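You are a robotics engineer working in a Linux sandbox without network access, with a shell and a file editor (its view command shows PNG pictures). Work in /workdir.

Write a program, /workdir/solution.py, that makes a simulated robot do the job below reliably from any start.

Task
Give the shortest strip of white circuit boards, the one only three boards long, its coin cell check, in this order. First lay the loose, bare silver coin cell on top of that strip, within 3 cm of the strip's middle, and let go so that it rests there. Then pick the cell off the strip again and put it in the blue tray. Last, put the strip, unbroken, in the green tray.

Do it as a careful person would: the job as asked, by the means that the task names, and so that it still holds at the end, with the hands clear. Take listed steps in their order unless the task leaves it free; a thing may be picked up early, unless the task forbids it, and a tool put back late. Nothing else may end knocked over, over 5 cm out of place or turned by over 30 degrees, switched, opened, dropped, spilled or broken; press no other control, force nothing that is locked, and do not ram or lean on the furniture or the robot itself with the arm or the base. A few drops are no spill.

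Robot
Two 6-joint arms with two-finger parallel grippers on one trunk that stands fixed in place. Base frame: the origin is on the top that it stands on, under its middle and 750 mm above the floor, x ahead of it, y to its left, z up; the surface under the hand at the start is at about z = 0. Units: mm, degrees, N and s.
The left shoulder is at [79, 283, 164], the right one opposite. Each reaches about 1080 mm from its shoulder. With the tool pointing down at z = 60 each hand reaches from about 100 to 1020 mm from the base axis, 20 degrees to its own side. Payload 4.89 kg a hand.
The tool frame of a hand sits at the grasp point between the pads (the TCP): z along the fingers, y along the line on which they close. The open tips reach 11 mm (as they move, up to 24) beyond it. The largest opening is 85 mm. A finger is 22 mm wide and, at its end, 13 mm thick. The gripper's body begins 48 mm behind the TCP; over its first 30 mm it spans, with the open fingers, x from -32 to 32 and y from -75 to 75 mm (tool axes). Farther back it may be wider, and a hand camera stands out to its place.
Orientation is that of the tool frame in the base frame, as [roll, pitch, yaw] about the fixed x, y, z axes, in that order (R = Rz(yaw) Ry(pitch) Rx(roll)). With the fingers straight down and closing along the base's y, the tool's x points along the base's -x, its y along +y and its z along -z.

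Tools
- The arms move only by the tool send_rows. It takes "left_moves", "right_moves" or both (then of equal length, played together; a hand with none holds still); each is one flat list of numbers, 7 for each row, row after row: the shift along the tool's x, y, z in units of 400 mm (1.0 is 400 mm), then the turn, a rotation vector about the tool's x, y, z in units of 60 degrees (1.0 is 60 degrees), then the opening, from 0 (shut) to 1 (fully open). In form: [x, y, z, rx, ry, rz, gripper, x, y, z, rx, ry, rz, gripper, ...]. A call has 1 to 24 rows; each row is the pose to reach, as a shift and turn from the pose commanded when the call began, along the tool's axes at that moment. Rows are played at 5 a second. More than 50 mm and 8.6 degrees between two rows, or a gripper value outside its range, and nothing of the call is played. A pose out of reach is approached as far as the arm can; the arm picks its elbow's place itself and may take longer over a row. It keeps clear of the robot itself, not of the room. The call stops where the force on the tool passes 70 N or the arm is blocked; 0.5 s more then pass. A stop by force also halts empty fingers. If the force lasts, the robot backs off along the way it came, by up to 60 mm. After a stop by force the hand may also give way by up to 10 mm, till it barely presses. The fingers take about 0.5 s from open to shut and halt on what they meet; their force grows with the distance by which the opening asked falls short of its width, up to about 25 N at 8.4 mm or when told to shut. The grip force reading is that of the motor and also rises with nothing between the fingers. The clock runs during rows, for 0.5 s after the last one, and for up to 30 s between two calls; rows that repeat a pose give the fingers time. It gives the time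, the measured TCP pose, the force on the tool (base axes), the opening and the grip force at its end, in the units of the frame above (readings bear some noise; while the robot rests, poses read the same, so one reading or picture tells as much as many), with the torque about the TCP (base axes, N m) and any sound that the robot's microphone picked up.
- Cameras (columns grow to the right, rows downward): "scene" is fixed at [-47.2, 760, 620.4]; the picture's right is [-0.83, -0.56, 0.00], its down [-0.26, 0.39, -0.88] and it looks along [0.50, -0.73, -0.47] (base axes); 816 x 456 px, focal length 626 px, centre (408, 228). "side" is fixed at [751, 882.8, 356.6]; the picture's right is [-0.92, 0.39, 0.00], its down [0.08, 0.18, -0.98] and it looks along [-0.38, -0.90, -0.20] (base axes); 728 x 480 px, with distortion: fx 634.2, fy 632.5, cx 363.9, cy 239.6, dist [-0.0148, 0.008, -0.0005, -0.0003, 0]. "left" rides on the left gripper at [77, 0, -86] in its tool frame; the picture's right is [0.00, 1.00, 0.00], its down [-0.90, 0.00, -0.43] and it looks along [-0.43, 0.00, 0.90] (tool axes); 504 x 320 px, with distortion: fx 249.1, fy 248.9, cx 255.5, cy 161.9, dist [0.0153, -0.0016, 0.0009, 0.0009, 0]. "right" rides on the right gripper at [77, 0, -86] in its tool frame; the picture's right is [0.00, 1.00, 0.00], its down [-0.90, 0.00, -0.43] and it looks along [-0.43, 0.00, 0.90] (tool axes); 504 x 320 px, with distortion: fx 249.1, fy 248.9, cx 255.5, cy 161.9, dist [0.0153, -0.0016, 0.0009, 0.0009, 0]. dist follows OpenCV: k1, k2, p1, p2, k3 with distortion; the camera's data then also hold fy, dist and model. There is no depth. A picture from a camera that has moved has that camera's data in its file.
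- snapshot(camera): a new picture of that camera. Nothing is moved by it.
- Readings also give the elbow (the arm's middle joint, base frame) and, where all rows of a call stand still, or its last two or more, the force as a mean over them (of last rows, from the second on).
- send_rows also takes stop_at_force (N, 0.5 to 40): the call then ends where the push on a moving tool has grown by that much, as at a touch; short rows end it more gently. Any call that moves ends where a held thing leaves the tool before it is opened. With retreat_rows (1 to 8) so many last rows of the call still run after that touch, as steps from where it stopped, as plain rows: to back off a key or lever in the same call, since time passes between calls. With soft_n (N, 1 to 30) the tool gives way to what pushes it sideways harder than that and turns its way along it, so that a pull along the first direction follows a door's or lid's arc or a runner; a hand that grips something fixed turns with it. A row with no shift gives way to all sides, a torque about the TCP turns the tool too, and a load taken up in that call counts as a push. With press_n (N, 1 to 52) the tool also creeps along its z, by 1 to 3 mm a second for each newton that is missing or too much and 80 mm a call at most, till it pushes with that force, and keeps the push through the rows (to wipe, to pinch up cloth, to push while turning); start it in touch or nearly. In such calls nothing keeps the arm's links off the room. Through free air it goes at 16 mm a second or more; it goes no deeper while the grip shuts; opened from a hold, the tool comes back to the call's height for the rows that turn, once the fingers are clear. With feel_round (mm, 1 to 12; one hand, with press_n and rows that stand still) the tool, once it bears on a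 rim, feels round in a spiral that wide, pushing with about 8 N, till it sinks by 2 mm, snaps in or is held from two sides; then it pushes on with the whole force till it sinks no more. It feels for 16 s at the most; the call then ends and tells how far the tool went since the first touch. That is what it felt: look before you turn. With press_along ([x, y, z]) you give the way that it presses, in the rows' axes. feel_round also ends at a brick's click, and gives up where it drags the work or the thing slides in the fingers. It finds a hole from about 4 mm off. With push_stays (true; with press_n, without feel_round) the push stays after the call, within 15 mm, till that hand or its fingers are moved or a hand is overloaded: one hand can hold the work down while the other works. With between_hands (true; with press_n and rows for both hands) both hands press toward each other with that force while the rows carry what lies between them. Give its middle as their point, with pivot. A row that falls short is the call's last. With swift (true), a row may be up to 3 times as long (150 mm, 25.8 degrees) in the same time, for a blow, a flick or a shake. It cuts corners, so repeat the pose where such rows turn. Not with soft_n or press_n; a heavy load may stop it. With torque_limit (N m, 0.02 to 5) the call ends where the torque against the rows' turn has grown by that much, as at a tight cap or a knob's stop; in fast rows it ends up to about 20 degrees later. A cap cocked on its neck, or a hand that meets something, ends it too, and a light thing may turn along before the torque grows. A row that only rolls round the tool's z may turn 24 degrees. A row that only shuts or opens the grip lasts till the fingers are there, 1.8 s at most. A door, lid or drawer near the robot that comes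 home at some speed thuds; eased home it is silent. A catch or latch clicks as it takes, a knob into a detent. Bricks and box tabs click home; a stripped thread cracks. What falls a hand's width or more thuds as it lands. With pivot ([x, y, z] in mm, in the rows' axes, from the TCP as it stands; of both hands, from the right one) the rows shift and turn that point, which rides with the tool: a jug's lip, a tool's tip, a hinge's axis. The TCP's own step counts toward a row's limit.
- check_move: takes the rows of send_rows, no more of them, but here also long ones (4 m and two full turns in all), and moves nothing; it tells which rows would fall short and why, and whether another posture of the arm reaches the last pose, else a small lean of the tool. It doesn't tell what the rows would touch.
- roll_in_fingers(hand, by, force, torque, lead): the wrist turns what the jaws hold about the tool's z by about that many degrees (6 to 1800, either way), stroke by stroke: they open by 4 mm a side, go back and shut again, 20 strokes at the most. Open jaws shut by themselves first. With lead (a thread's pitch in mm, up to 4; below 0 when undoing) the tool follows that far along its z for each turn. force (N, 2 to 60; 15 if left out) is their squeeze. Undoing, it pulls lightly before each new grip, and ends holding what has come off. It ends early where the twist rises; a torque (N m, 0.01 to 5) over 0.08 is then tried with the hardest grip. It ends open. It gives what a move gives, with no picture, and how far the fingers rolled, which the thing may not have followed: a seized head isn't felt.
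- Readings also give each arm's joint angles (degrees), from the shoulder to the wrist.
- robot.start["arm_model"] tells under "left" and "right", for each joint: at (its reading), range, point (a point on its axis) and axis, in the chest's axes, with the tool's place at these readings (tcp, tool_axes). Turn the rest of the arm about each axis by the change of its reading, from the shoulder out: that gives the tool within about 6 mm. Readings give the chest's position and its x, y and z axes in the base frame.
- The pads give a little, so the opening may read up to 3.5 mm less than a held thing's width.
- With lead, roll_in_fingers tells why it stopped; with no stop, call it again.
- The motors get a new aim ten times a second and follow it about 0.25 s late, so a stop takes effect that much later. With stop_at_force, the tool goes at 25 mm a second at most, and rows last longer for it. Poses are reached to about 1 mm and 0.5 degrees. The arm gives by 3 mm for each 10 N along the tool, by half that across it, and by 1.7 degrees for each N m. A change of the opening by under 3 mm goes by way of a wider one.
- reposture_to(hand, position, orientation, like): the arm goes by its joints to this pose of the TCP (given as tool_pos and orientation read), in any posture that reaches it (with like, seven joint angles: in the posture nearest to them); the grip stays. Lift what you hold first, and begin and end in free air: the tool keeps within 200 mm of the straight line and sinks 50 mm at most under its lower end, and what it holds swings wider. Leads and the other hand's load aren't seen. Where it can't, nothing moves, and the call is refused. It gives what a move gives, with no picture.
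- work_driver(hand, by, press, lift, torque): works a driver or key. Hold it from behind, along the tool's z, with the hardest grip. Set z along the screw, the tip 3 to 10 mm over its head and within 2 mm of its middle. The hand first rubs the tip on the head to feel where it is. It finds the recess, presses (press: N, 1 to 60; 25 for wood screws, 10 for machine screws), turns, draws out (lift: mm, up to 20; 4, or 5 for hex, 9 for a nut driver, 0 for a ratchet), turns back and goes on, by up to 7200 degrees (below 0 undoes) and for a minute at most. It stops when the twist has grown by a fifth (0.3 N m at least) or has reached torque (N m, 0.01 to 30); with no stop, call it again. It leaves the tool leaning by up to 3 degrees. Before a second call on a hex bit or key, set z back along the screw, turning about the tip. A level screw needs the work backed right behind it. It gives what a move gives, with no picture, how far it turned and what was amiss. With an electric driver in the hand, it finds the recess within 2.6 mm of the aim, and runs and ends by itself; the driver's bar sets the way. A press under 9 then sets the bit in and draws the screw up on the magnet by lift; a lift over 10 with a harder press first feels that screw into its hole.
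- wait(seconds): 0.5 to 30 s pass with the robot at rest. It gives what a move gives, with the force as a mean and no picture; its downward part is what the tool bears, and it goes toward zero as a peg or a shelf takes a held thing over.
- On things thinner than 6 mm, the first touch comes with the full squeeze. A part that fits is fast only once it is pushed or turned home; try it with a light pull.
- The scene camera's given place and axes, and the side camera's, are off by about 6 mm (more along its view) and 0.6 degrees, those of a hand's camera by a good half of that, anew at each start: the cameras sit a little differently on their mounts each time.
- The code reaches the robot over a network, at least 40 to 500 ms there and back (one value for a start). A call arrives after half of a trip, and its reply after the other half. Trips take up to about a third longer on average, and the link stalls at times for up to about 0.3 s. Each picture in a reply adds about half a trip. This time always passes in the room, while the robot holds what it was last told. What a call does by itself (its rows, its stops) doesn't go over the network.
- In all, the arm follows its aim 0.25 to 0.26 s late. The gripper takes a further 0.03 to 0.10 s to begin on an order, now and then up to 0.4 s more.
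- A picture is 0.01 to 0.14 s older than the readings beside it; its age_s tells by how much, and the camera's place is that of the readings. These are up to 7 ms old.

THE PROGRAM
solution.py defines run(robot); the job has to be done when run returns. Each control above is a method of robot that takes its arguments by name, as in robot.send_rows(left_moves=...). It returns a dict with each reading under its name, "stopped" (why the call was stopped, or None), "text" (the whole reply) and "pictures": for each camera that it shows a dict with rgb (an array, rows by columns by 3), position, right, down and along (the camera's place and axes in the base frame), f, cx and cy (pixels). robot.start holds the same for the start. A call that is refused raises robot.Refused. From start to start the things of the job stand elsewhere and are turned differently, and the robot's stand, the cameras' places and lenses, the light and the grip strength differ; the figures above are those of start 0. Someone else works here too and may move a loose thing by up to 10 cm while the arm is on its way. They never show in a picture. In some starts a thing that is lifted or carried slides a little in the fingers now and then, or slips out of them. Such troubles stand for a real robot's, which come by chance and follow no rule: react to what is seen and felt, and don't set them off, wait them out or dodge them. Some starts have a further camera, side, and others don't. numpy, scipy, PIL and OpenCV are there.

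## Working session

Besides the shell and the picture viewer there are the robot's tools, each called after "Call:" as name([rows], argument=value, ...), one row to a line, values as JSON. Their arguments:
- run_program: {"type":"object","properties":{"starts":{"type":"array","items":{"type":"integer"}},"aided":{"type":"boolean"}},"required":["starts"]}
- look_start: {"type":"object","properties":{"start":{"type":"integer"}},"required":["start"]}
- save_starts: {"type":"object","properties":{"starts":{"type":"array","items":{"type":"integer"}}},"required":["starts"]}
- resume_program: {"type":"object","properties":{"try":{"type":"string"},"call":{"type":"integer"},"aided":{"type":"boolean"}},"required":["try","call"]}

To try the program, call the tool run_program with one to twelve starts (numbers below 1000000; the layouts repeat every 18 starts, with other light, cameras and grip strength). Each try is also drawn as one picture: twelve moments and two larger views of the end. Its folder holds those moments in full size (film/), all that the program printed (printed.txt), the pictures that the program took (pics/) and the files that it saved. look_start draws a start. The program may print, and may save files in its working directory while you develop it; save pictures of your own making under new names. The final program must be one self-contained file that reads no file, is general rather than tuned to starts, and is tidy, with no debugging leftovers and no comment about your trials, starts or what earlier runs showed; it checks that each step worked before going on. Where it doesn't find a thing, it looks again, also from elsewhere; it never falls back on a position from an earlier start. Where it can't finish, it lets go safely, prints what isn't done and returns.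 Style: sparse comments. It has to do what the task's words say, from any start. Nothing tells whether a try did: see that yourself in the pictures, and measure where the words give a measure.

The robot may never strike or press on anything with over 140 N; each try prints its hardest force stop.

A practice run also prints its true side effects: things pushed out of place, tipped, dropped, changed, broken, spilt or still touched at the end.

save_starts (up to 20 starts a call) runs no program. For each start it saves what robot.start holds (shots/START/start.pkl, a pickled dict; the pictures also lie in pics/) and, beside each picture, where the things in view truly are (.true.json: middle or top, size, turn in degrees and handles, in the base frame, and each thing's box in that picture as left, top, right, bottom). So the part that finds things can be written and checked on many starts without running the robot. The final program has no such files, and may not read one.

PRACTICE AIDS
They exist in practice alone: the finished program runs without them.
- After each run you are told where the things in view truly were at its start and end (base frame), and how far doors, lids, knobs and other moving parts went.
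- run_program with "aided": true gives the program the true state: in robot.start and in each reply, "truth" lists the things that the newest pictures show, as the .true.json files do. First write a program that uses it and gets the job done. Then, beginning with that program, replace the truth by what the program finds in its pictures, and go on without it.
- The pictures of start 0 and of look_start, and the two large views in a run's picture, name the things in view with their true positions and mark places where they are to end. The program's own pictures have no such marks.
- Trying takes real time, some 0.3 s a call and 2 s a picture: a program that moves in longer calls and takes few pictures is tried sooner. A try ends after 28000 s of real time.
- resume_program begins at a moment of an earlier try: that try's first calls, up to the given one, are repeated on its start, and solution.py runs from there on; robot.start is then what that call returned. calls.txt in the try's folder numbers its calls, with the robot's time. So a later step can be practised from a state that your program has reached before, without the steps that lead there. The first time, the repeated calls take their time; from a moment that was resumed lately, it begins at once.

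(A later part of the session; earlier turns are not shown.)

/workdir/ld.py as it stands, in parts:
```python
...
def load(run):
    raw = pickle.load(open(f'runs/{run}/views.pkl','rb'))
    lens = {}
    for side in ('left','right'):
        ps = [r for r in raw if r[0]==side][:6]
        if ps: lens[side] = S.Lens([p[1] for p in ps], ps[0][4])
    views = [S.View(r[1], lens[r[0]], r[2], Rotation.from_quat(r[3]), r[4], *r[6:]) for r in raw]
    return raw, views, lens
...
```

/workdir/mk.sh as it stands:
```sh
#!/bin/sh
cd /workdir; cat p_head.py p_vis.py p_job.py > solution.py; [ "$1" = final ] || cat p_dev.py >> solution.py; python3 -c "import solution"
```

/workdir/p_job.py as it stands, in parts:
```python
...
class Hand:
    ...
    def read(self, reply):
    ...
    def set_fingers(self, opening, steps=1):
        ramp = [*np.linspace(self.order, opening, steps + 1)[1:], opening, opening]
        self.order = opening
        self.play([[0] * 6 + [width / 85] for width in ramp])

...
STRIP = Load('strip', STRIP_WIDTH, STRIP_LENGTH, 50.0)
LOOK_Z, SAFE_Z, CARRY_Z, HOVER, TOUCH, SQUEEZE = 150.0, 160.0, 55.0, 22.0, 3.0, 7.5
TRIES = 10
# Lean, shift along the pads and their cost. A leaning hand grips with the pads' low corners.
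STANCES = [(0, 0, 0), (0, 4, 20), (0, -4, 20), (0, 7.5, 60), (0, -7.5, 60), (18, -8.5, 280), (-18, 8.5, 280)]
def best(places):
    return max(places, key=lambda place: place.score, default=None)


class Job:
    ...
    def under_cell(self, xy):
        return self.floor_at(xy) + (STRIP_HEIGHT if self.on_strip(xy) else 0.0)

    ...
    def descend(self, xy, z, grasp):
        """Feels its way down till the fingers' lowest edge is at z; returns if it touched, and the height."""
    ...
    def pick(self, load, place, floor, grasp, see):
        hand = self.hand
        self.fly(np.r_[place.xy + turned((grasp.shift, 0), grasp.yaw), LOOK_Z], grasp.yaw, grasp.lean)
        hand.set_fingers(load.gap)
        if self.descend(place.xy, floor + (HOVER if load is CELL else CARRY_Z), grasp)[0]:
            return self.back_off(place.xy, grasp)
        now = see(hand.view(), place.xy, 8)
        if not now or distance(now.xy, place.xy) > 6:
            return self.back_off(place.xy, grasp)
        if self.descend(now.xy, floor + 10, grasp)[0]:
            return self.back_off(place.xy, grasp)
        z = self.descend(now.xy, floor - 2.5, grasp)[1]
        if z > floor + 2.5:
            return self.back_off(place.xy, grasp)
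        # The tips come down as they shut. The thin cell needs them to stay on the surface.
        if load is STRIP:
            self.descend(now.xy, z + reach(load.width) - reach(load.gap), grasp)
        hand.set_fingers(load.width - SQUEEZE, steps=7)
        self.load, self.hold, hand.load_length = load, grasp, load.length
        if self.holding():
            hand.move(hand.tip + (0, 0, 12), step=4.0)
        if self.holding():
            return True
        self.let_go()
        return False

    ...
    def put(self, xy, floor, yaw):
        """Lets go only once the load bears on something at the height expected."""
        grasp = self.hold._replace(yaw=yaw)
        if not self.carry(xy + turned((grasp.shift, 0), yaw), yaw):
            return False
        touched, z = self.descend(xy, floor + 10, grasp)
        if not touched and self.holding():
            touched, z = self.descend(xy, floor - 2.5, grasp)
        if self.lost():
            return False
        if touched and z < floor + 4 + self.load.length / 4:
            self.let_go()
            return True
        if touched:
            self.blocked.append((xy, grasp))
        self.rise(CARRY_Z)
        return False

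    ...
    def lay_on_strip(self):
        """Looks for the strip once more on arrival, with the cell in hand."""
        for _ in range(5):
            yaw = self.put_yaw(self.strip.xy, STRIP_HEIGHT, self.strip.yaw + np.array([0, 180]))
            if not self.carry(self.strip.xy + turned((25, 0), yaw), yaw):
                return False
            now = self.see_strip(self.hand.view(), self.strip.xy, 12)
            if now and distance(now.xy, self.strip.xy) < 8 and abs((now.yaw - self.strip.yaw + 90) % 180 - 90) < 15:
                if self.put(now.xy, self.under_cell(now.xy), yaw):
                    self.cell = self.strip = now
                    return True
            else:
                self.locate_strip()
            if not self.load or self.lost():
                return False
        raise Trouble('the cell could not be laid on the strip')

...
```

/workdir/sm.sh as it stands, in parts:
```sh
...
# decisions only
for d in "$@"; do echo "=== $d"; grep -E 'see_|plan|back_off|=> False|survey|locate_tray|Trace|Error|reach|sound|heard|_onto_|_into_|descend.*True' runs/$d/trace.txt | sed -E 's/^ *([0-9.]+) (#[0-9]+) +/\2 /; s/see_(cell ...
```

Call:
run_program(starts=[0,1,3,7,8,9], aided=true)

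```text
start 0: the program ran to its end; ended at 197 s after 103 calls; force stops 0; side effects: none; picture: runs/012_start0/film.png
truly, at the start (base frame, mm): coin cell middle [279.0, 102.0, 2.0], turned 171.0 degrees; shortest circuit board strip middle [510.0, 87.0, 3.0], turned 9.0 degrees; parts tray middle [645.0, -120.0, 18.0], turned 90.0 degrees; parts tray middle [625.0, 50.0, 18.0], turned 90.0 degrees; clipper lever middle [575.0, -215.0, 7.0], turned to -0.0 degrees (shut 0.0, open 35.0); nail clipper middle [574.0, -216.0, 3.0], turned to 0.0 degrees (shut -100.0, open 100.0); camera rig middle [564.0, 327.0, 22.0], turned 90.0 degrees; door key middle [585.0, -238.0, 1.0], turned to 0.0 degrees (shut -100.0, open 100.0); key bunch middle [562.0, -249.0, 2.0], turned 90.0 degrees; plastic pry pick middle [569.0, -271.0, 2.0], turned 90.0 degrees; mobile phone middle [609.0, -304.0, 5.0], turned 122.0 degrees; camera lead middle [680.0, 220.0, 3.0]; camera lead middle [466.0, 365.0, 12.0]; strip of 12 circuit boards middle [505.0, 462.0, 3.0], turned -123.0 degrees; camera lead middle [464.0, 353.0, 11.0]; camera lead middle [473.0, 369.0, 3.0]
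truly, at the end (base frame, mm): coin cell middle [648.0, -124.0, 6.0], turned -10.0 degrees; shortest circuit board strip middle [624.0, 48.0, 7.0], turned 0.0 degrees; parts tray middle [646.0, -121.0, 18.0], turned 90.0 degrees; parts tray middle [625.0, 50.0, 18.0], turned 90.0 degrees; camera lead plug middle [689.0, 120.0, 3.0], turned 90.0 degrees; parts tray middle [410.0, -610.0, 18.0], turned 87.0 degrees; camera lead middle [680.0, 220.0, 3.0]; fume fan middle [363.0, 115.0, 60.0], turned 92.0 degrees; fan rotor middle [362.0, 115.0, 60.0], turned to 0.0 degrees (shut 0.0, open 360.0); strip of 14 circuit boards middle [372.0, -286.0, 3.0], turned -93.0 degrees; strip of 13 circuit boards middle [385.0, -257.0, 9.0], turned 88.0 degrees; strip of 13 circuit boards middle [387.0, -246.0, 15.0], turned -94.0 degrees; camera rig middle [564.0, 327.0, 22.0], turned 90.0 degrees; small circuit board middle [443.0, 221.0, 3.0], turned -155.0 degrees; strip of 14 circuit boards middle [393.0, -250.0, 3.0], turned -92.0 degrees; clipper lever middle [575.0, -215.0, 7.0], turned to -0.0 degrees (shut 0.0, open 35.0)
truly, parts that move: clipper lever turns from 0 (shut) to 35 (open) degrees: -0 at the start, -0 to -0 on the way, -0 at the end; nail clipper turns from -100 (shut) to 100 (open) degrees: 0 at the start, 0 to 0 on the way, 0 at the end; door key turns from -100 (shut) to 100 (open) degrees: 0 at the start, 0 to 0 on the way, 0 at the end; record button slides from 0 (shut) to 2 (open) mm: -0 at the start, -0 to -0 on the way, -0 at the end; fan rotor turns from 0 (shut) to 360 (open) degrees: 0 at the start, 0 to 0 on the way, 0 at the end; socket switch turns from -11 (shut) to 11 (open) degrees: -11 at the start, -11 to -11 on the way, -11 at the end
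Done: the cell was laid on the strip and is in the blue tray; the strip is in the green tray.

start 1: the program ran to its end; ended at 256 s after 122 calls; force stops 0; side effects: none; picture: runs/012_start1/film.png
truly, at the start (base frame, mm): coin cell middle [466.0, 83.0, 2.0], turned 146.0 degrees; shortest circuit board strip middle [560.0, -13.0, 3.0], turned 9.0 degrees; parts tray middle [695.0, -220.0, 18.0], turned 90.0 degrees; parts tray middle [675.0, -50.0, 18.0], turned 90.0 degrees; camera rig middle [614.0, 227.0, 22.0], turned 90.0 degrees; camera lead middle [545.0, 197.0, 3.0]; clipper lever middle [625.0, -315.0, 7.0], turned to -0.0 degrees (shut 0.0, open 35.0); nail clipper middle [624.0, -316.0, 3.0], turned to 0.0 degrees (shut -100.0, open 100.0); door key middle [636.0, -337.0, 1.0], turned to 0.0 degrees (shut -100.0, open 100.0); key bunch middle [613.0, -349.0, 2.0], turned 90.0 degrees; camera lead middle [514.0, 254.0, 11.0]; plastic pry pick middle [619.0, -371.0, 2.0], turned 90.0 degrees; camera lead middle [516.0, 265.0, 12.0]; bundled lead middle [481.0, 194.0, 11.0], turned 90.0 degrees; small circuit board middle [493.0, 121.0, 3.0], turned -155.0 degrees; mobile phone middle [659.0, -404.0, 5.0], turned 122.0 degrees
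truly, at the end (base frame, mm): coin cell middle [693.0, -168.0, 6.0], turned 136.0 degrees; shortest circuit board strip middle [674.0, -50.0, 7.0], turned 0.0 degrees; parts tray middle [695.0, -221.0, 18.0], turned 90.0 degrees; parts tray middle [675.0, -49.0, 18.0], turned 90.0 degrees; camera lead plug middle [739.0, 21.0, 3.0], turned 90.0 degrees; strip of 7 circuit boards middle [491.0, 475.0, 22.0], turned -127.0 degrees; strip of 13 circuit boards middle [526.0, 452.0, 16.0], turned -123.0 degrees; strip of 13 circuit boards middle [543.0, 440.0, 9.0], turned -125.0 degrees; camera lead middle [730.0, 120.0, 3.0]; tester arm middle [362.0, 657.0, 55.0], turned to -40.0 degrees (shut -40.0, open 0.0); strip of 14 circuit boards middle [559.0, 469.0, 3.0], turned 54.0 degrees; strip of 14 circuit boards middle [553.0, 422.0, 3.0], turned -125.0 degrees; strip of 10 circuit boards middle [537.0, 374.0, 9.0], turned -125.0 degrees; record button middle [435.0, 284.0, 42.0], slid to -0.0 (shut 0.0, open 2.0); strip of 14 circuit boards middle [583.0, 501.0, 3.0], turned -126.0 degrees; spare phone middle [295.0, 515.0, 5.0], turned 84.0 degrees
truly, parts that move: clipper lever turns from 0 (shut) to 35 (open) degrees: -0 at the start, -0 to -0 on the way, -0 at the end; nail clipper turns from -100 (shut) to 100 (open) degrees: 0 at the start, 0 to 0 on the way, 0 at the end; door key turns from -100 (shut) to 100 (open) degrees: 0 at the start, 0 to 0 on the way, 0 at the end; tester arm turns from -40 (shut) to 0 (open) degrees: -40 at the start, -40 to -40 on the way, -40 at the end; fan rotor turns from 0 (shut) to 360 (open) degrees: 0 at the start, 0 to 0 on the way, 0 at the end; record button slides from 0 (shut) to 2 (open) mm: -0 at the start, -0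 to -0 on the way, -0 at the end; socket switch turns from -11 (shut) to 11 (open) degrees: -11 at the start, -11 to -11 on the way, -11 at the end; key link turns from -80 (shut) to 80 (open) degrees: 0 at the start, 0 to 0 on the way, 0 at the end
The cell slipped out of the fingers.
Done: the cell was laid on the strip and is in the blue tray; the strip is in the green tray.

start 3: the program ran to its end; ended at 177 s after 100 calls; force stops 0; side effects: none; picture: runs/012_start3/film.png
truly, at the start (base frame, mm): coin cell middle [487.0, 202.0, 2.0], turned 47.0 degrees; shortest circuit board strip middle [560.0, 137.0, 3.0], turned 9.0 degrees; parts tray middle [695.0, -70.0, 18.0], turned 90.0 degrees; parts tray middle [675.0, 100.0, 18.0], turned 90.0 degrees; clipper lever middle [625.0, -165.0, 7.0], turned to -0.0 degrees (shut 0.0, open 35.0); key bunch middle [612.0, -199.0, 2.0], turned 90.0 degrees; nail clipper middle [624.0, -166.0, 3.0], turned to 0.0 degrees (shut -100.0, open 100.0); plastic pry pick middle [619.0, -221.0, 2.0], turned 90.0 degrees; door key middle [635.0, -188.0, 1.0], turned to 0.0 degrees (shut -100.0, open 100.0); mobile phone middle [659.0, -254.0, 5.0], turned 122.0 degrees; strip of 13 circuit boards middle [437.0, -196.0, 15.0], turned -94.0 degrees; strip of 13 circuit boards middle [416.0, -168.0, 27.0], turned 74.0 degrees; strip of 14 circuit boards middle [429.0, -160.0, 16.0], turned -91.0 degrees; strip of 14 circuit boards middle [440.0, -165.0, 9.0], turned 91.0 degrees; strip of 13 circuit boards middle [435.0, -207.0, 9.0], turned 88.0 degrees; strip of 14 circuit boards middle [443.0, -200.0, 3.0], turned -92.0 degrees
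truly, at the end (base frame, mm): coin cell middle [691.0, -69.0, 6.0], turned 36.0 degrees; shortest circuit board strip middle [675.0, 100.0, 7.0], turned 0.0 degrees; parts tray middle [695.0, -70.0, 18.0], turned 90.0 degrees; parts tray middle [675.0, 100.0, 18.0], turned 90.0 degrees; camera lead plug middle [739.0, 170.0, 3.0], turned 90.0 degrees; parts tray middle [460.0, -560.0, 18.0], turned 87.0 degrees; camera lead middle [730.0, 270.0, 3.0]; fume fan middle [413.0, 165.0, 60.0], turned 92.0 degrees; fan rotor middle [412.0, 165.0, 60.0], turned to 0.0 degrees (shut 0.0, open 360.0); camera rig middle [614.0, 377.0, 22.0], turned 90.0 degrees; small circuit board middle [493.0, 271.0, 3.0], turned -155.0 degrees; clipper lever middle [625.0, -165.0, 7.0], turned to -0.0 degrees (shut 0.0, open 35.0); strip of 14 circuit boards middle [422.0, -236.0, 3.0], turned -93.0 degrees; nail clipper middle [624.0, -166.0, 3.0], turned to 0.0 degrees (shut -100.0, open 100.0); strip of 6 circuit boards middle [402.0, 100.0, 17.0], turned -86.0 degrees; strip of 13 circuit boards middle [435.0, -207.0, 9.0], turned 88.0 degrees
truly, parts that move: clipper lever turns from 0 (shut) to 35 (open) degrees: -0 at the start, -0 to -0 on the way, -0 at the end; nail clipper turns from -100 (shut) to 100 (open) degrees: 0 at the start, 0 to 0 on the way, 0 at the end; door key turns from -100 (shut) to 100 (open) degrees: 0 at the start, 0 to 0 on the way, 0 at the end; record button slides from 0 (shut) to 2 (open) mm: -0 at the start, -0 to -0 on the way, -0 at the end; fan rotor turns from 0 (shut) to 360 (open) degrees: 0 at the start, 0 to 0 on the way, 0 at the end; socket switch turns from -11 (shut) to 11 (open) degrees: -11 at the start, -11 to -11 on the way, -11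 at the end; key link turns from -80 (shut) to 80 (open) degrees: 0 at the start, 0 to 0 on the way, 0 at the end
Done: the cell was laid on the strip and is in the blue tray; the strip is in the green tray.

start 7: the program ran to its end; ended at 178 s after 101 calls; force stops 0; side effects: none; picture: runs/012_start7/film.png
truly, at the start (base frame, mm): coin cell middle [515.0, 57.0, 2.0], turned -154.0 degrees; shortest circuit board strip middle [560.0, 87.0, 3.0], turned 9.0 degrees; parts tray middle [695.0, -120.0, 18.0], turned 90.0 degrees; parts tray middle [675.0, 50.0, 18.0], turned 90.0 degrees; camera rig middle [614.0, 327.0, 22.0], turned 90.0 degrees; camera lead middle [516.0, 365.0, 12.0]; camera lead middle [514.0, 353.0, 11.0]; camera lead middle [545.0, 296.0, 3.0]; record button middle [435.0, 383.0, 42.0], slid to -0.0 (shut 0.0, open 2.0); camera lead middle [523.0, 369.0, 3.0]; bundled lead middle [481.0, 294.0, 11.0], turned 90.0 degrees; recorder box middle [439.0, 382.0, 21.0], turned 70.0 degrees; strip of 12 circuit boards middle [555.0, 462.0, 3.0], turned -123.0 degrees; strip of 10 circuit boards middle [537.0, 474.0, 9.0], turned -125.0 degrees; small circuit board middle [493.0, 221.0, 3.0], turned -155.0 degrees; clipper lever middle [625.0, -215.0, 7.0], turned to -0.0 degrees (shut 0.0, open 35.0)
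truly, at the end (base frame, mm): coin cell middle [693.0, -117.0, 6.0], turned -2.0 degrees; shortest circuit board strip middle [674.0, 48.0, 7.0], turned 0.0 degrees; parts tray middle [695.0, -119.0, 18.0], turned 90.0 degrees; parts tray middle [675.0, 50.0, 18.0], turned 90.0 degrees; camera lead plug middle [739.0, 120.0, 3.0], turned 90.0 degrees; record button middle [435.0, 383.0, 42.0], slid to -0.0 (shut 0.0, open 2.0); recorder box middle [439.0, 382.0, 21.0], turned 70.0 degrees; power bank lead middle [414.0, 454.0, 6.0]; strip of 7 circuit boards middle [491.0, 574.0, 22.0], turned -127.0 degrees; camera lead middle [730.0, 220.0, 3.0]; strip of 13 circuit boards middle [526.0, 552.0, 16.0], turned -123.0 degrees; strip of 10 circuit boards middle [537.0, 474.0, 9.0], turned -125.0 degrees; strip of 13 circuit boards middle [544.0, 540.0, 9.0], turned -125.0 degrees; strip of 12 circuit boards middle [555.0, 462.0, 3.0], turned -123.0 degrees; camera lead middle [516.0, 365.0, 12.0]; strip of 14 circuit boards middle [553.0, 521.0, 3.0], turned -125.0 degrees
truly, parts that move: record button slides from 0 (shut) to 2 (open) mm: -0 at the start, -0 to -0 on the way, -0 at the end; clipper lever turns from 0 (shut) to 35 (open) degrees: -0 at the start, -0 to -0 on the way, -0 at the end; door key turns from -100 (shut) to 100 (open) degrees: 0 at the start, 0 to 0 on the way, 0 at the end; nail clipper turns from -100 (shut) to 100 (open) degrees: 0 at the start, 0 to 0 on the way, 0 at the end; fan rotor turns from 0 (shut) to 360 (open) degrees: 0 at the start, 0 to 0 on the way, 0 at the end; socket switch turns from -11 (shut) to 11 (open) degrees: -11 at the start, -11 to -11 on the way, -11 at the end; key link turns from -80 (shut) to 80 (open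) degrees: 0 at the start, 0 to 0 on the way, 0 at the end
Done: the cell was laid on the strip and is in the blue tray; the strip is in the green tray.

start 8: the program ran to its end; ended at 167 s after 98 calls; force stops 0; side effects: none; picture: runs/012_start8/film.png
truly, at the start (base frame, mm): coin cell middle [574.0, 187.0, 2.0], turned -26.0 degrees; shortest circuit board strip middle [510.0, 87.0, 3.0], turned 9.0 degrees; parts tray middle [645.0, -120.0, 18.0], turned 90.0 degrees; parts tray middle [625.0, 50.0, 18.0], turned 90.0 degrees; clipper lever middle [575.0, -215.0, 7.0], turned to -0.0 degrees (shut 0.0, open 35.0); door key middle [585.0, -238.0, 1.0], turned to 0.0 degrees (shut -100.0, open 100.0); nail clipper middle [574.0, -216.0, 3.0], turned to 0.0 degrees (shut -100.0, open 100.0); mobile phone middle [609.0, -304.0, 5.0], turned 122.0 degrees; key bunch middle [562.0, -249.0, 2.0], turned 90.0 degrees; plastic pry pick middle [569.0, -271.0, 2.0], turned 90.0 degrees; camera rig middle [564.0, 327.0, 22.0], turned 90.0 degrees; camera lead middle [495.0, 296.0, 3.0]; camera lead middle [680.0, 220.0, 3.0]; small circuit board middle [443.0, 221.0, 3.0], turned -155.0 degrees; bundled lead middle [431.0, 294.0, 11.0], turned 90.0 degrees; camera lead middle [464.0, 353.0, 11.0]
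truly, at the end (base frame, mm): coin cell middle [644.0, -122.0, 6.0], turned -37.0 degrees; shortest circuit board strip middle [625.0, 49.0, 7.0], turned 0.0 degrees; parts tray middle [645.0, -120.0, 18.0], turned 90.0 degrees; parts tray middle [625.0, 50.0, 18.0], turned 90.0 degrees; camera lead plug middle [689.0, 120.0, 3.0], turned 90.0 degrees; parts tray middle [410.0, -610.0, 18.0], turned 87.0 degrees; camera lead middle [680.0, 220.0, 3.0]; strip of 14 circuit boards middle [372.0, -286.0, 3.0], turned -93.0 degrees; fume fan middle [363.0, 115.0, 60.0], turned 92.0 degrees; fan rotor middle [362.0, 115.0, 60.0], turned to 0.0 degrees (shut 0.0, open 360.0); strip of 13 circuit boards middle [385.0, -257.0, 9.0], turned 88.0 degrees; strip of 13 circuit boards middle [387.0, -246.0, 15.0], turned -94.0 degrees; strip of 14 circuit boards middle [393.0, -250.0, 3.0], turned -92.0 degrees; camera rig middle [564.0, 327.0, 22.0], turned 90.0 degrees; small circuit board middle [443.0, 221.0, 3.0], turned -155.0 degrees; clipper lever middle [575.0, -215.0, 7.0], turned to -0.0 degrees (shut 0.0, open 35.0)
truly, parts that move: clipper lever turns from 0 (shut) to 35 (open) degrees: -0 at the start, -0 to -0 on the way, -0 at the end; door key turns from -100 (shut) to 100 (open) degrees: 0 at the start, 0 to 0 on the way, 0 at the end; nail clipper turns from -100 (shut) to 100 (open) degrees: 0 at the start, 0 to 0 on the way, 0 at the end; record button slides from 0 (shut) to 2 (open) mm: -0 at the start, -0 to -0 on the way, -0 at the end; fan rotor turns from 0 (shut) to 360 (open) degrees: 0 at the start, 0 to 0 on the way, 0 at the end; socket switch turns from -11 (shut) to 11 (open) degrees: -11 at the start, -11 to -11 on the way, -11 at the end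; key link turns from -80 (shut) to 80 (open) degrees: 0 at the start, 0 to 0 on the way, 0 at the end
Done: the cell was laid on the strip and is in the blue tray; the strip is in the green tray.

start 9: the program ran to its end; ended at 196 s after 99 calls; force stops 0; side effects: none; picture: runs/012_start9/film.png
truly, at the start (base frame, mm): coin cell middle [610.0, 204.0, 2.0], turned 124.0 degrees; shortest circuit board strip middle [560.0, 87.0, 3.0], turned 9.0 degrees; parts tray middle [695.0, -120.0, 18.0], turned 90.0 degrees; parts tray middle [675.0, 50.0, 18.0], turned 90.0 degrees; camera rig middle [614.0, 327.0, 22.0], turned 90.0 degrees; camera lead middle [545.0, 296.0, 3.0]; camera lead middle [730.0, 220.0, 3.0]; clipper lever middle [625.0, -215.0, 7.0], turned to -0.0 degrees (shut 0.0, open 35.0); door key middle [635.0, -238.0, 1.0], turned to 0.0 degrees (shut -100.0, open 100.0); nail clipper middle [624.0, -216.0, 3.0], turned to 0.0 degrees (shut -100.0, open 100.0); key bunch middle [612.0, -249.0, 2.0], turned 90.0 degrees; plastic pry pick middle [619.0, -271.0, 2.0], turned 90.0 degrees; mobile phone middle [659.0, -304.0, 5.0], turned 122.0 degrees; camera lead middle [516.0, 365.0, 12.0]; camera lead middle [514.0, 353.0, 11.0]; camera lead middle [523.0, 369.0, 3.0]
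truly, at the end (base frame, mm): coin cell middle [693.0, -122.0, 6.0], turned 2.0 degrees; shortest circuit board strip middle [675.0, 47.0, 7.0], turned 0.0 degrees; parts tray middle [695.0, -120.0, 18.0], turned 90.0 degrees; parts tray middle [675.0, 50.0, 18.0], turned 90.0 degrees; camera lead plug middle [739.0, 120.0, 3.0], turned 90.0 degrees; record button middle [435.0, 383.0, 42.0], slid to -0.0 (shut 0.0, open 2.0); recorder box middle [439.0, 382.0, 21.0], turned 70.0 degrees; power bank lead middle [414.0, 454.0, 6.0]; strip of 7 circuit boards middle [491.0, 574.0, 22.0], turned -127.0 degrees; strip of 13 circuit boards middle [526.0, 552.0, 16.0], turned -123.0 degrees; strip of 10 circuit boards middle [537.0, 474.0, 9.0], turned -125.0 degrees; camera lead middle [730.0, 220.0, 3.0]; strip of 13 circuit boards middle [544.0, 540.0, 9.0], turned -125.0 degrees; strip of 12 circuit boards middle [555.0, 462.0, 3.0], turned -123.0 degrees; camera lead middle [516.0, 365.0, 12.0]; strip of 14 circuit boards middle [553.0, 521.0, 3.0], turned -125.0 degrees
truly, parts that move: clipper lever turns from 0 (shut) to 35 (open) degrees: -0 at the start, -0 to -0 on the way, -0 at the end; door key turns from -100 (shut) to 100 (open) degrees: 0 at the start, 0 to 0 on the way, 0 at the end; nail clipper turns from -100 (shut) to 100 (open) degrees: 0 at the start, 0 to 0 on the way, 0 at the end; fan rotor turns from 0 (shut) to 360 (open) degrees: 0 at the start, 0 to 0 on the way, 0 at the end; record button slides from 0 (shut) to 2 (open) mm: -0 at the start, -0 to -0 on the way, -0 at the end; socket switch turns from -11 (shut) to 11 (open) degrees: -11 at the start, -11 to -11 on the way, -11 at the end; key link turns from -80 (shut) to 80 (open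) degrees: 0 at the start, 0 to 0 on the way, 0 at the end
Done: the cell was laid on the strip and is in the blue tray; the strip is in the green tray.
```

```bash
cd /workdir; cp solution.py good_dev1.py; awk '/cell_onto_strip/{p=1} /strip_into_tray/{p=0} p' runs/012_start1/trace.txt | sed -E 's/^ *([0-9.]+) (#[0-9]+) +/\1 /' | grep -v 'carry  =>\|snap\|use (' | cut -c1-125
```

```text
35.7 cell_onto_strip ()
35.7 locate_strip ()
43.3 > l 7 [579.1, -9.1, 165.1] w 85.5 F 0.2 
43.3 see_strip (. [560. -12.] 110) => P(558.0,-12.0 y10 s0.78)
43.3 locate_cell ()
55.7 > l 8 [478.1, 66.8, 158.9] w 85.5 F 0.5 
55.7 see_cell (. [465.   82.5] 110) => P(466.2,83.8 y0 s0.83)
55.7 plan ([466.2  83.8] 0.0 cell ..) => G(-140,-18,8)
55.7 pick (cell P(466.2,83.8 y0 s0.83) 0.0 G(-140,-18,8) .)
60.8 > l 14 [462.8, 80.6, 161.0] w 85.5 F -0.1 
62.6 > l 3 [462.8, 80.6, 161.0] w 33.1 F 0.2 
67.6 > l 21 [464.1, 82.2, 62.8] w 33.1 F -0.1 
69.5 > l 5 [465.1, 83.7, 46.2] w 33.1 F -0.2 
69.5 descend ([466.2  83.8] 22.0 G(-140,-18,8)) => (False 20.7)
69.5 see_cell (. [466.2  83.8] 8) => P(466.2,83.2 y0 s0.68)
72.3 > l 7 [466.8, 82.0, 36.5] w 33.1 F -0.2 
72.3 descend ([466.2  83.2] 10.0 G(-140,-18,8)) => (False 11.0)
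74.6 > l 8 [465.6, 81.9, 25.5] w 33.1 F -0.2 stopped in row 8 (left hand): the force on the tool changed by as much as was as
74.6 descend ([466.2  83.2] -2.5 G(-140,-18,8)) => (True 0.1)
77.5 > l 9 [466.2, 82.2, 28.3] w 18.5 F 7.8 
77.5 TRUTH coin cel [467.0, 82.0, 3.0] 146.0 6
79.1 > l 5 [464.2, 80.9, 33.5] w 11.9 F 0.2 stopped in row 5 (left hand): the held thing left the tool; the commanded pose is
79.1 TRUTH coin cel [469.0, 79.0, 2.0] 148.0 0
81.2 > l 5 [464.3, 80.9, 33.6] w 33.2 F 0.2 
83.0 > l 5 [464.2, 81.1, 47.5] w 33.2 F 0.7 
85.0 > l 6 [466.0, 78.4, 173.1] w 33.2 F -0.2 
85.0 pick  => False
85.0 locate_strip ()
89.9 > l 20 [576.0, -9.1, 172.7] w 33.2 F 0.2 
89.9 see_strip (. [558. -12.] 110) => P(558.0,-12.0 y10 s0.75)
89.9 locate_cell ()
93.5 > l 8 [481.6, 70.9, 173.9] w 33.2 F -0.8 
93.5 see_cell (. [466.2  83.8] 110) => P(467.5,80.0 y0 s0.70)
93.5 plan ([467.5  80. ] 0.0 cell ..) => G(-170,-18,8)
93.5 pick (cell P(467.5,80.0 y0 s0.70) 0.0 G(-170,-18,8) .)
99.6 > l 18 [465.6, 78.5, 171.3] w 33.2 F 0.5 
101.1 > l 3 [465.5, 78.5, 171.3] w 33.2 F 0.4 
106.1 > l 21 [466.6, 79.9, 71.9] w 33.2 F 1.0 
108.2 > l 6 [466.8, 80.0, 46.7] w 33.2 F 0.2 
108.2 descend ([467.5  80. ] 22.0 G(-170,-18,8)) => (False 21.2)
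108.2 see_cell (. [467.5  80. ] 8) => P(469.0,79.5 y0 s0.74)
110.9 > l 7 [466.9, 78.9, 34.9] w 33.2 F 0.7 
110.9 descend ([469.   79.5] 10.0 G(-170,-18,8)) => (False 9.4)
113.2 > l 7 [466.7, 79.3, 25.5] w 33.2 F -0.1 stopped in row 7 (left hand): the force on the tool changed by as much as was a
113.2 descend ([469.   79.5] -2.5 G(-170,-18,8)) => (True 0.0)
116.1 > l 9 [467.2, 79.5, 26.2] w 19.5 F 3.4 
116.1 TRUTH coin cel [469.0, 80.0, 2.0] 148.0 0
118.0 > l 5 [466.2, 78.9, 37.7] w 19.5 F -0.1 
118.0 TRUTH coin cel [468.0, 79.0, 13.0] 148.0 0
118.0 pick  => True
118.0 lay_on_strip ()
118.0 put_yaw ([558. -12.] 6.0 [ 10. 190.]) => -170.0
118.0 carry ([533.4 -16.3] -170.0)
119.8 > l 5 [467.2, 79.0, 117.6] w 19.5 F -0.4 
119.8 TRUTH coin cel [469.0, 79.0, 93.0] 148.0 0
121.9 > l 6 [541.4, -15.2, 118.4] w 19.5 F -0.1 
121.9 TRUTH coin cel [543.0, -15.0, 94.0] 148.0 0
121.9 TRUTH coin cel [543.0, -15.0, 93.0] 148.0 0
121.9 see_strip (. [558. -12.] 12) => P(564.0,-14.0 y14 s0.60)
121.9 put ([564. -14.] 6.0 -170.0)
121.9 carry ([555.6 -15.5] -170.0)
125.5 > l 2 [562.4, -14.8, 117.1] w 19.5 F 1.0 
125.5 TRUTH coin cel [564.0, -15.0, 92.0] 148.0 0
129.5 > l 16 [563.1, -14.3, 43.4] w 19.5 F 0.3 
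129.5 TRUTH coin cel [564.0, -14.0, 19.0] 148.0 0
129.5 descend ([564. -14.] 16.0 G(-170,-18,8)) => (False 17.1)
131.8 > l 8 [562.4, -13.4, 32.6] w 19.5 F 0.1 stopped in row 7 (left hand): the force on the tool changed by as much as was a
131.8 TRUTH coin cel [564.0, -13.0, 8.0] 148.0 0
131.8 descend ([564. -14.] 3.5 G(-170,-18,8)) => (True 6.2)
134.0 > l 5 [562.3, -13.4, 32.5] w 32.5 F 0.1 
134.0 TRUTH shortest [560.0, -12.0, 3.0] 9.0 180
135.9 > l 5 [562.4, -13.2, 47.7] w 32.5 F 0.5 
137.9 > l 6 [563.0, -12.4, 173.1] w 32.5 F -0.5 
137.9 put  => True
137.9 lay_on_strip  => True
137.9 locate_strip ()
142.9 > l 21 [580.4, -13.6, 172.0] w 32.5 F 0.0 
144.6 > l 4 [583.9, -13.5, 173.5] w 32.5 F -0.3 
144.6 see_strip (. [564. -14.] 110) => P(560.0,-12.0 y10 s0.70)
144.6 locate_cell ()
147.1 > l 2 [583.9, -15.1, 173.6] w 32.5 F -1.3 
147.1 see_cell (. [564. -14.] 110) => P(564.5,-12.0 y0 s0.85)
147.1 cell_into_tray ()
151.7 > l 15 [442.7, 482.0, 300.4] w 32.5 F 0.0 
151.7 plan ([564.5 -12. ] 6.0 cell [ 10. 190.]) => G(10,0,0)
151.7 pick (cell P(564.5,-12.0 y0 s0.85) 6.0 G(10,0,0) .)
155.9 > r 14 [564.6, -12.4, 158.9] w 85.0 F -0.4 
157.7 > r 3 [564.5, -12.3, 158.9] w 33.0 F 0.2 
162.8 > r 21 [565.8, -12.3, 63.0] w 33.0 F 0.6 
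164.4 > r 4 [564.5, -12.0, 51.0] w 33.0 F 0.3 
164.4 descend ([564.5 -12. ] 28.0 G(10,0,0)) => (False 27.8)
164.4 see_cell (. [564.5 -12. ] 8) => P(563.5,-13.0 y0 s0.94)
167.2 > r 7 [563.5, -12.8, 38.8] w 33.0 F 0.5 
167.2 descend ([563.5 -13. ] 16.0 G(10,0,0)) => (False 15.6)
169.5 > r 8 [564.0, -13.4, 29.4] w 33.0 F 0.5 stopped in row 7 (right hand): the force on the tool changed by as much as was 
169.5 TRUTH shortest [560.0, -13.0, 3.0] 10.0 180
169.5 descend ([563.5 -13. ] 3.5 G(10,0,0)) => (True 6.2)
172.5 > r 9 [564.0, -13.3, 30.3] w 19.4 F 3.1 
174.1 > r 4 [563.4, -13.6, 41.0] w 19.4 F 0.4 
174.1 TRUTH coin cel [564.0, -14.0, 18.0] 148.0 0
174.1 pick  => True
174.1 put_in_tray (blue)
174.1 put_yaw ([ 692. -217.] 4.0 [180. 270. 360. 450.]) => 0.0
174.1 carry ([ 712. -217.] 0.0)
175.6 > r 3 [563.0, -13.6, 78.4] w 19.4 F -0.4 
175.6 TRUTH coin cel [563.0, -13.0, 56.0] 148.0 0
178.8 > r 12 [714.1, -215.3, 79.6] w 19.4 F -0.7 
178.8 TRUTH coin cel [714.0, -215.0, 57.0] 138.0 0
178.8 put ([ 692. -217.] 4.0 0.0)
178.8 carry ([ 692. -217.] 0.0)
180.5 > r 2 [689.5, -218.7, 78.6] w 19.4 F -0.2 
180.5 TRUTH coin cel [690.0, -219.0, 56.0] 137.0 0
183.4 > r 10 [691.5, -216.4, 38.8] w 19.4 F 0.2 
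183.4 TRUTH coin cel [692.0, -217.0, 16.0] 137.0 0
183.4 descend ([ 692. -217.] 14.0 G(0,0,0)) => (False 14.7)
185.8 > r 8 [693.4, -217.9, 28.0] w 19.4 F 2.3 
185.8 TRUTH coin cel [694.0, -218.0, 6.0] 137.0 0
185.8 descend ([ 692. -217.] 1.5 G(0,0,0)) => (False 3.9)
187.5 > r 4 [693.1, -217.9, 76.7] w 19.4 F 0.0 
187.5 TRUTH coin cel [693.0, -218.0, 54.0] 137.0 0
187.5 put  => False
187.5 put_yaw ([ 692. -217.] 4.0 [180. 270. 360. 450.]) => 0.0
187.5 carry ([ 712. -217.] 0.0)
188.7 > r 2 [711.9, -216.5, 79.8] w 19.4 F 0.5 
188.7 TRUTH coin cel [712.0, -216.0, 57.0] 137.0 0
188.7 put ([ 692. -217.] 4.0 0.0)
188.7 carry ([ 692. -217.] 0.0)
190.7 > r 2 [690.9, -216.8, 79.5] w 10.8 F -0.5 stopped in row 2 (right hand): the held thing left the tool; the commanded po
190.7 TRUTH coin cel [693.0, -168.0, 6.0] 136.0 0
192.7 > r 5 [690.8, -216.8, 79.2] w 33.0 F -0.7 
194.6 > r 5 [691.3, -216.6, 94.2] w 33.0 F 0.1 
196.4 > r 5 [690.4, -215.9, 174.2] w 33.0 F 0.3 
196.4 put  => False
196.4 locate_cell ()
197.6 > r 2 [711.5, -217.2, 172.8] w 33.0 F -0.6 
197.6 see_cell (. [ 690.9 -216.8] 110) => P(690.9,-168.0 y0 s0.87)
200.1 > r 3 [709.4, -169.6, 173.9] w 33.0 F -0.4 
200.1 see_cell (. [ 690.9 -168. ] 110) => P(690.9,-168.0 y0 s0.84)
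200.1 in_tray (P(690.9,-168.0 y0 s0.84) blue)
200.1 locate_tray (blue)
203.0 > r 4 [715.2, -215.0, 264.4] w 33.0 F 0.7 
203.0 in_tray  => True
```

```bash
cd /workdir; python3 - <<'E'
s=open('p_job.py').read()
s=s.replace("z = self.descend(now.xy, floor - 2.5, grasp)[1]","z = self.descend(now.xy, floor - 6, grasp)[1]")
s=s.replace("touched, z = self.descend(xy, floor - 2.5, grasp)","touched, z = self.descend(xy, floor - 6, grasp)")
s=s.replace("if touched and z < floor + 4 + self.load.length / 4:","if touched and -3 < z - floor < 4 + self.load.length / 4:")
s=s.replace("        if touched:\n            self.blocked.append","        if z > floor:\n            self.blocked.append")
s=s.replace("""                if self.put(now.xy, self.under_cell(now.xy), yaw):
                    self.cell = self.strip = now
""","""                self.strip = best([self.strip, now])
                if self.put(self.strip.xy, self.under_cell(self.strip.xy), yaw):
                    self.cell = self.strip
""")
s=s.replace("hand.set_fingers(load.width - SQUEEZE, steps=7)","hand.set_fingers(load.width - (LIGHT_SQUEEZE if grasp.lean else SQUEEZE), steps=7)")
s=s.replace("LOOK_Z, SAFE_Z, CARRY_Z, HOVER, TOUCH, SQUEEZE = 150.0, 160.0, 55.0, 22.0, 3.0, 7.5\nTRIES = 10\n","LOOK_Z, SAFE_Z, CARRY_Z, HOVER = 150.0, 160.0, 55.0, 22.0\nTOUCH, SQUEEZE, LIGHT_SQUEEZE, TRIES = 3.0, 7.5, 5.5, 10\n")
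open('p_job.py','w').write(s)
E
./mk.sh; cat > ev.py <<'E'
import sys,re,glob
# compact list of the unusual events in traces
for d in sys.argv[1:]:
  for f in sorted(glob.glob(f'runs/{d}*/trace.txt'),key=lambda f:int(re.search(r'start(\d+)',f)[1])):
    L=open(f).read().split('\n'); ev=[]; low={}
    for l in L:
        m=re.match(r' *([\d.]+) (#\d+) +(.*)',l)
        if not m:
            if l.strip(): ev.append(l.strip()[:80])
            continue
        n,t=m[2],m[3]
        if 'left the tool' in t: ev.append(n+' LEFT')
        elif 'stopped' in t and 'as much as' not in t: ev.append(n+' '+t[t.index('stopped'):][:70])
        elif t.startswith('see_') and t.endswith('None'): ev.append(n+' '+t[:8]+t[t.index(']')+1:].split(')')[0]+'=None')
        elif t.startswith(('back_off (','survey (')) and n!='#0': ev.append(n+' '+t[:8])
        elif re.match(r'(pick|put|in_tray)  => False',t): ev.append(n+' '+t.split()[0]+'=F')
        elif t.startswith('plan') and not re.search(r'G\(-?\d+,0,0\)',t): ev.append(n+' '+t.split('=> ')[1])
        elif t.startswith('see_'):
            k=t[4:9]+t[t.index(']')+1:].split(')')[0]; s=float(re.search(r's([\d.]+)\)',t)[1]); low[k]=min(low.get(k,9),s)
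            a=re.search(r'\[ *(-?[\d.]+) +(-?[\d.]+) *\].*P\((-?[\d.]+),(-?[\d.]+)',t); dd=((float(a[1])-float(a[3]))**2+(float(a[2])-float(a[4]))**2)**.5
            if dd>9: ev.append(n+' '+t[4:9]+' moved %.0f'%dd)
    print(f.split('/')[1],' '.join(k.replace(' ','')+':%.2f'%v for k,v in low.items()),'|',', '.join(ev))
E
python3 ev.py 012
```

```text
012_start0 strip110:0.66 cell110:0.61 cell8:0.44 strip12:0.56 strip8:0.70 | 
012_start1 strip110:0.70 cell110:0.70 cell8:0.68 strip12:0.60 strip8:0.71 | #30 G(-140,-18,8), #39 LEFT, #42 pick=F, #46 G(-170,-18,8), #86 put=F, #89 LEFT, #92 put=F, #94 cell  moved 49
012_start3 strip110:0.68 cell110:0.78 cell8:0.63 strip12:0.70 strip8:0.66 | #30 G(-170,0,-8)
012_start7 strip110:0.72 cell110:0.83 cell8:0.93 strip12:0.74 strip8:0.71 | 
012_start8 strip110:0.69 cell110:0.74 cell8:0.91 strip12:0.74 strip8:0.68 | 
012_start9 strip110:0.71 cell110:0.38 cell8:0.59 strip12:0.74 strip8:0.69 | 
```

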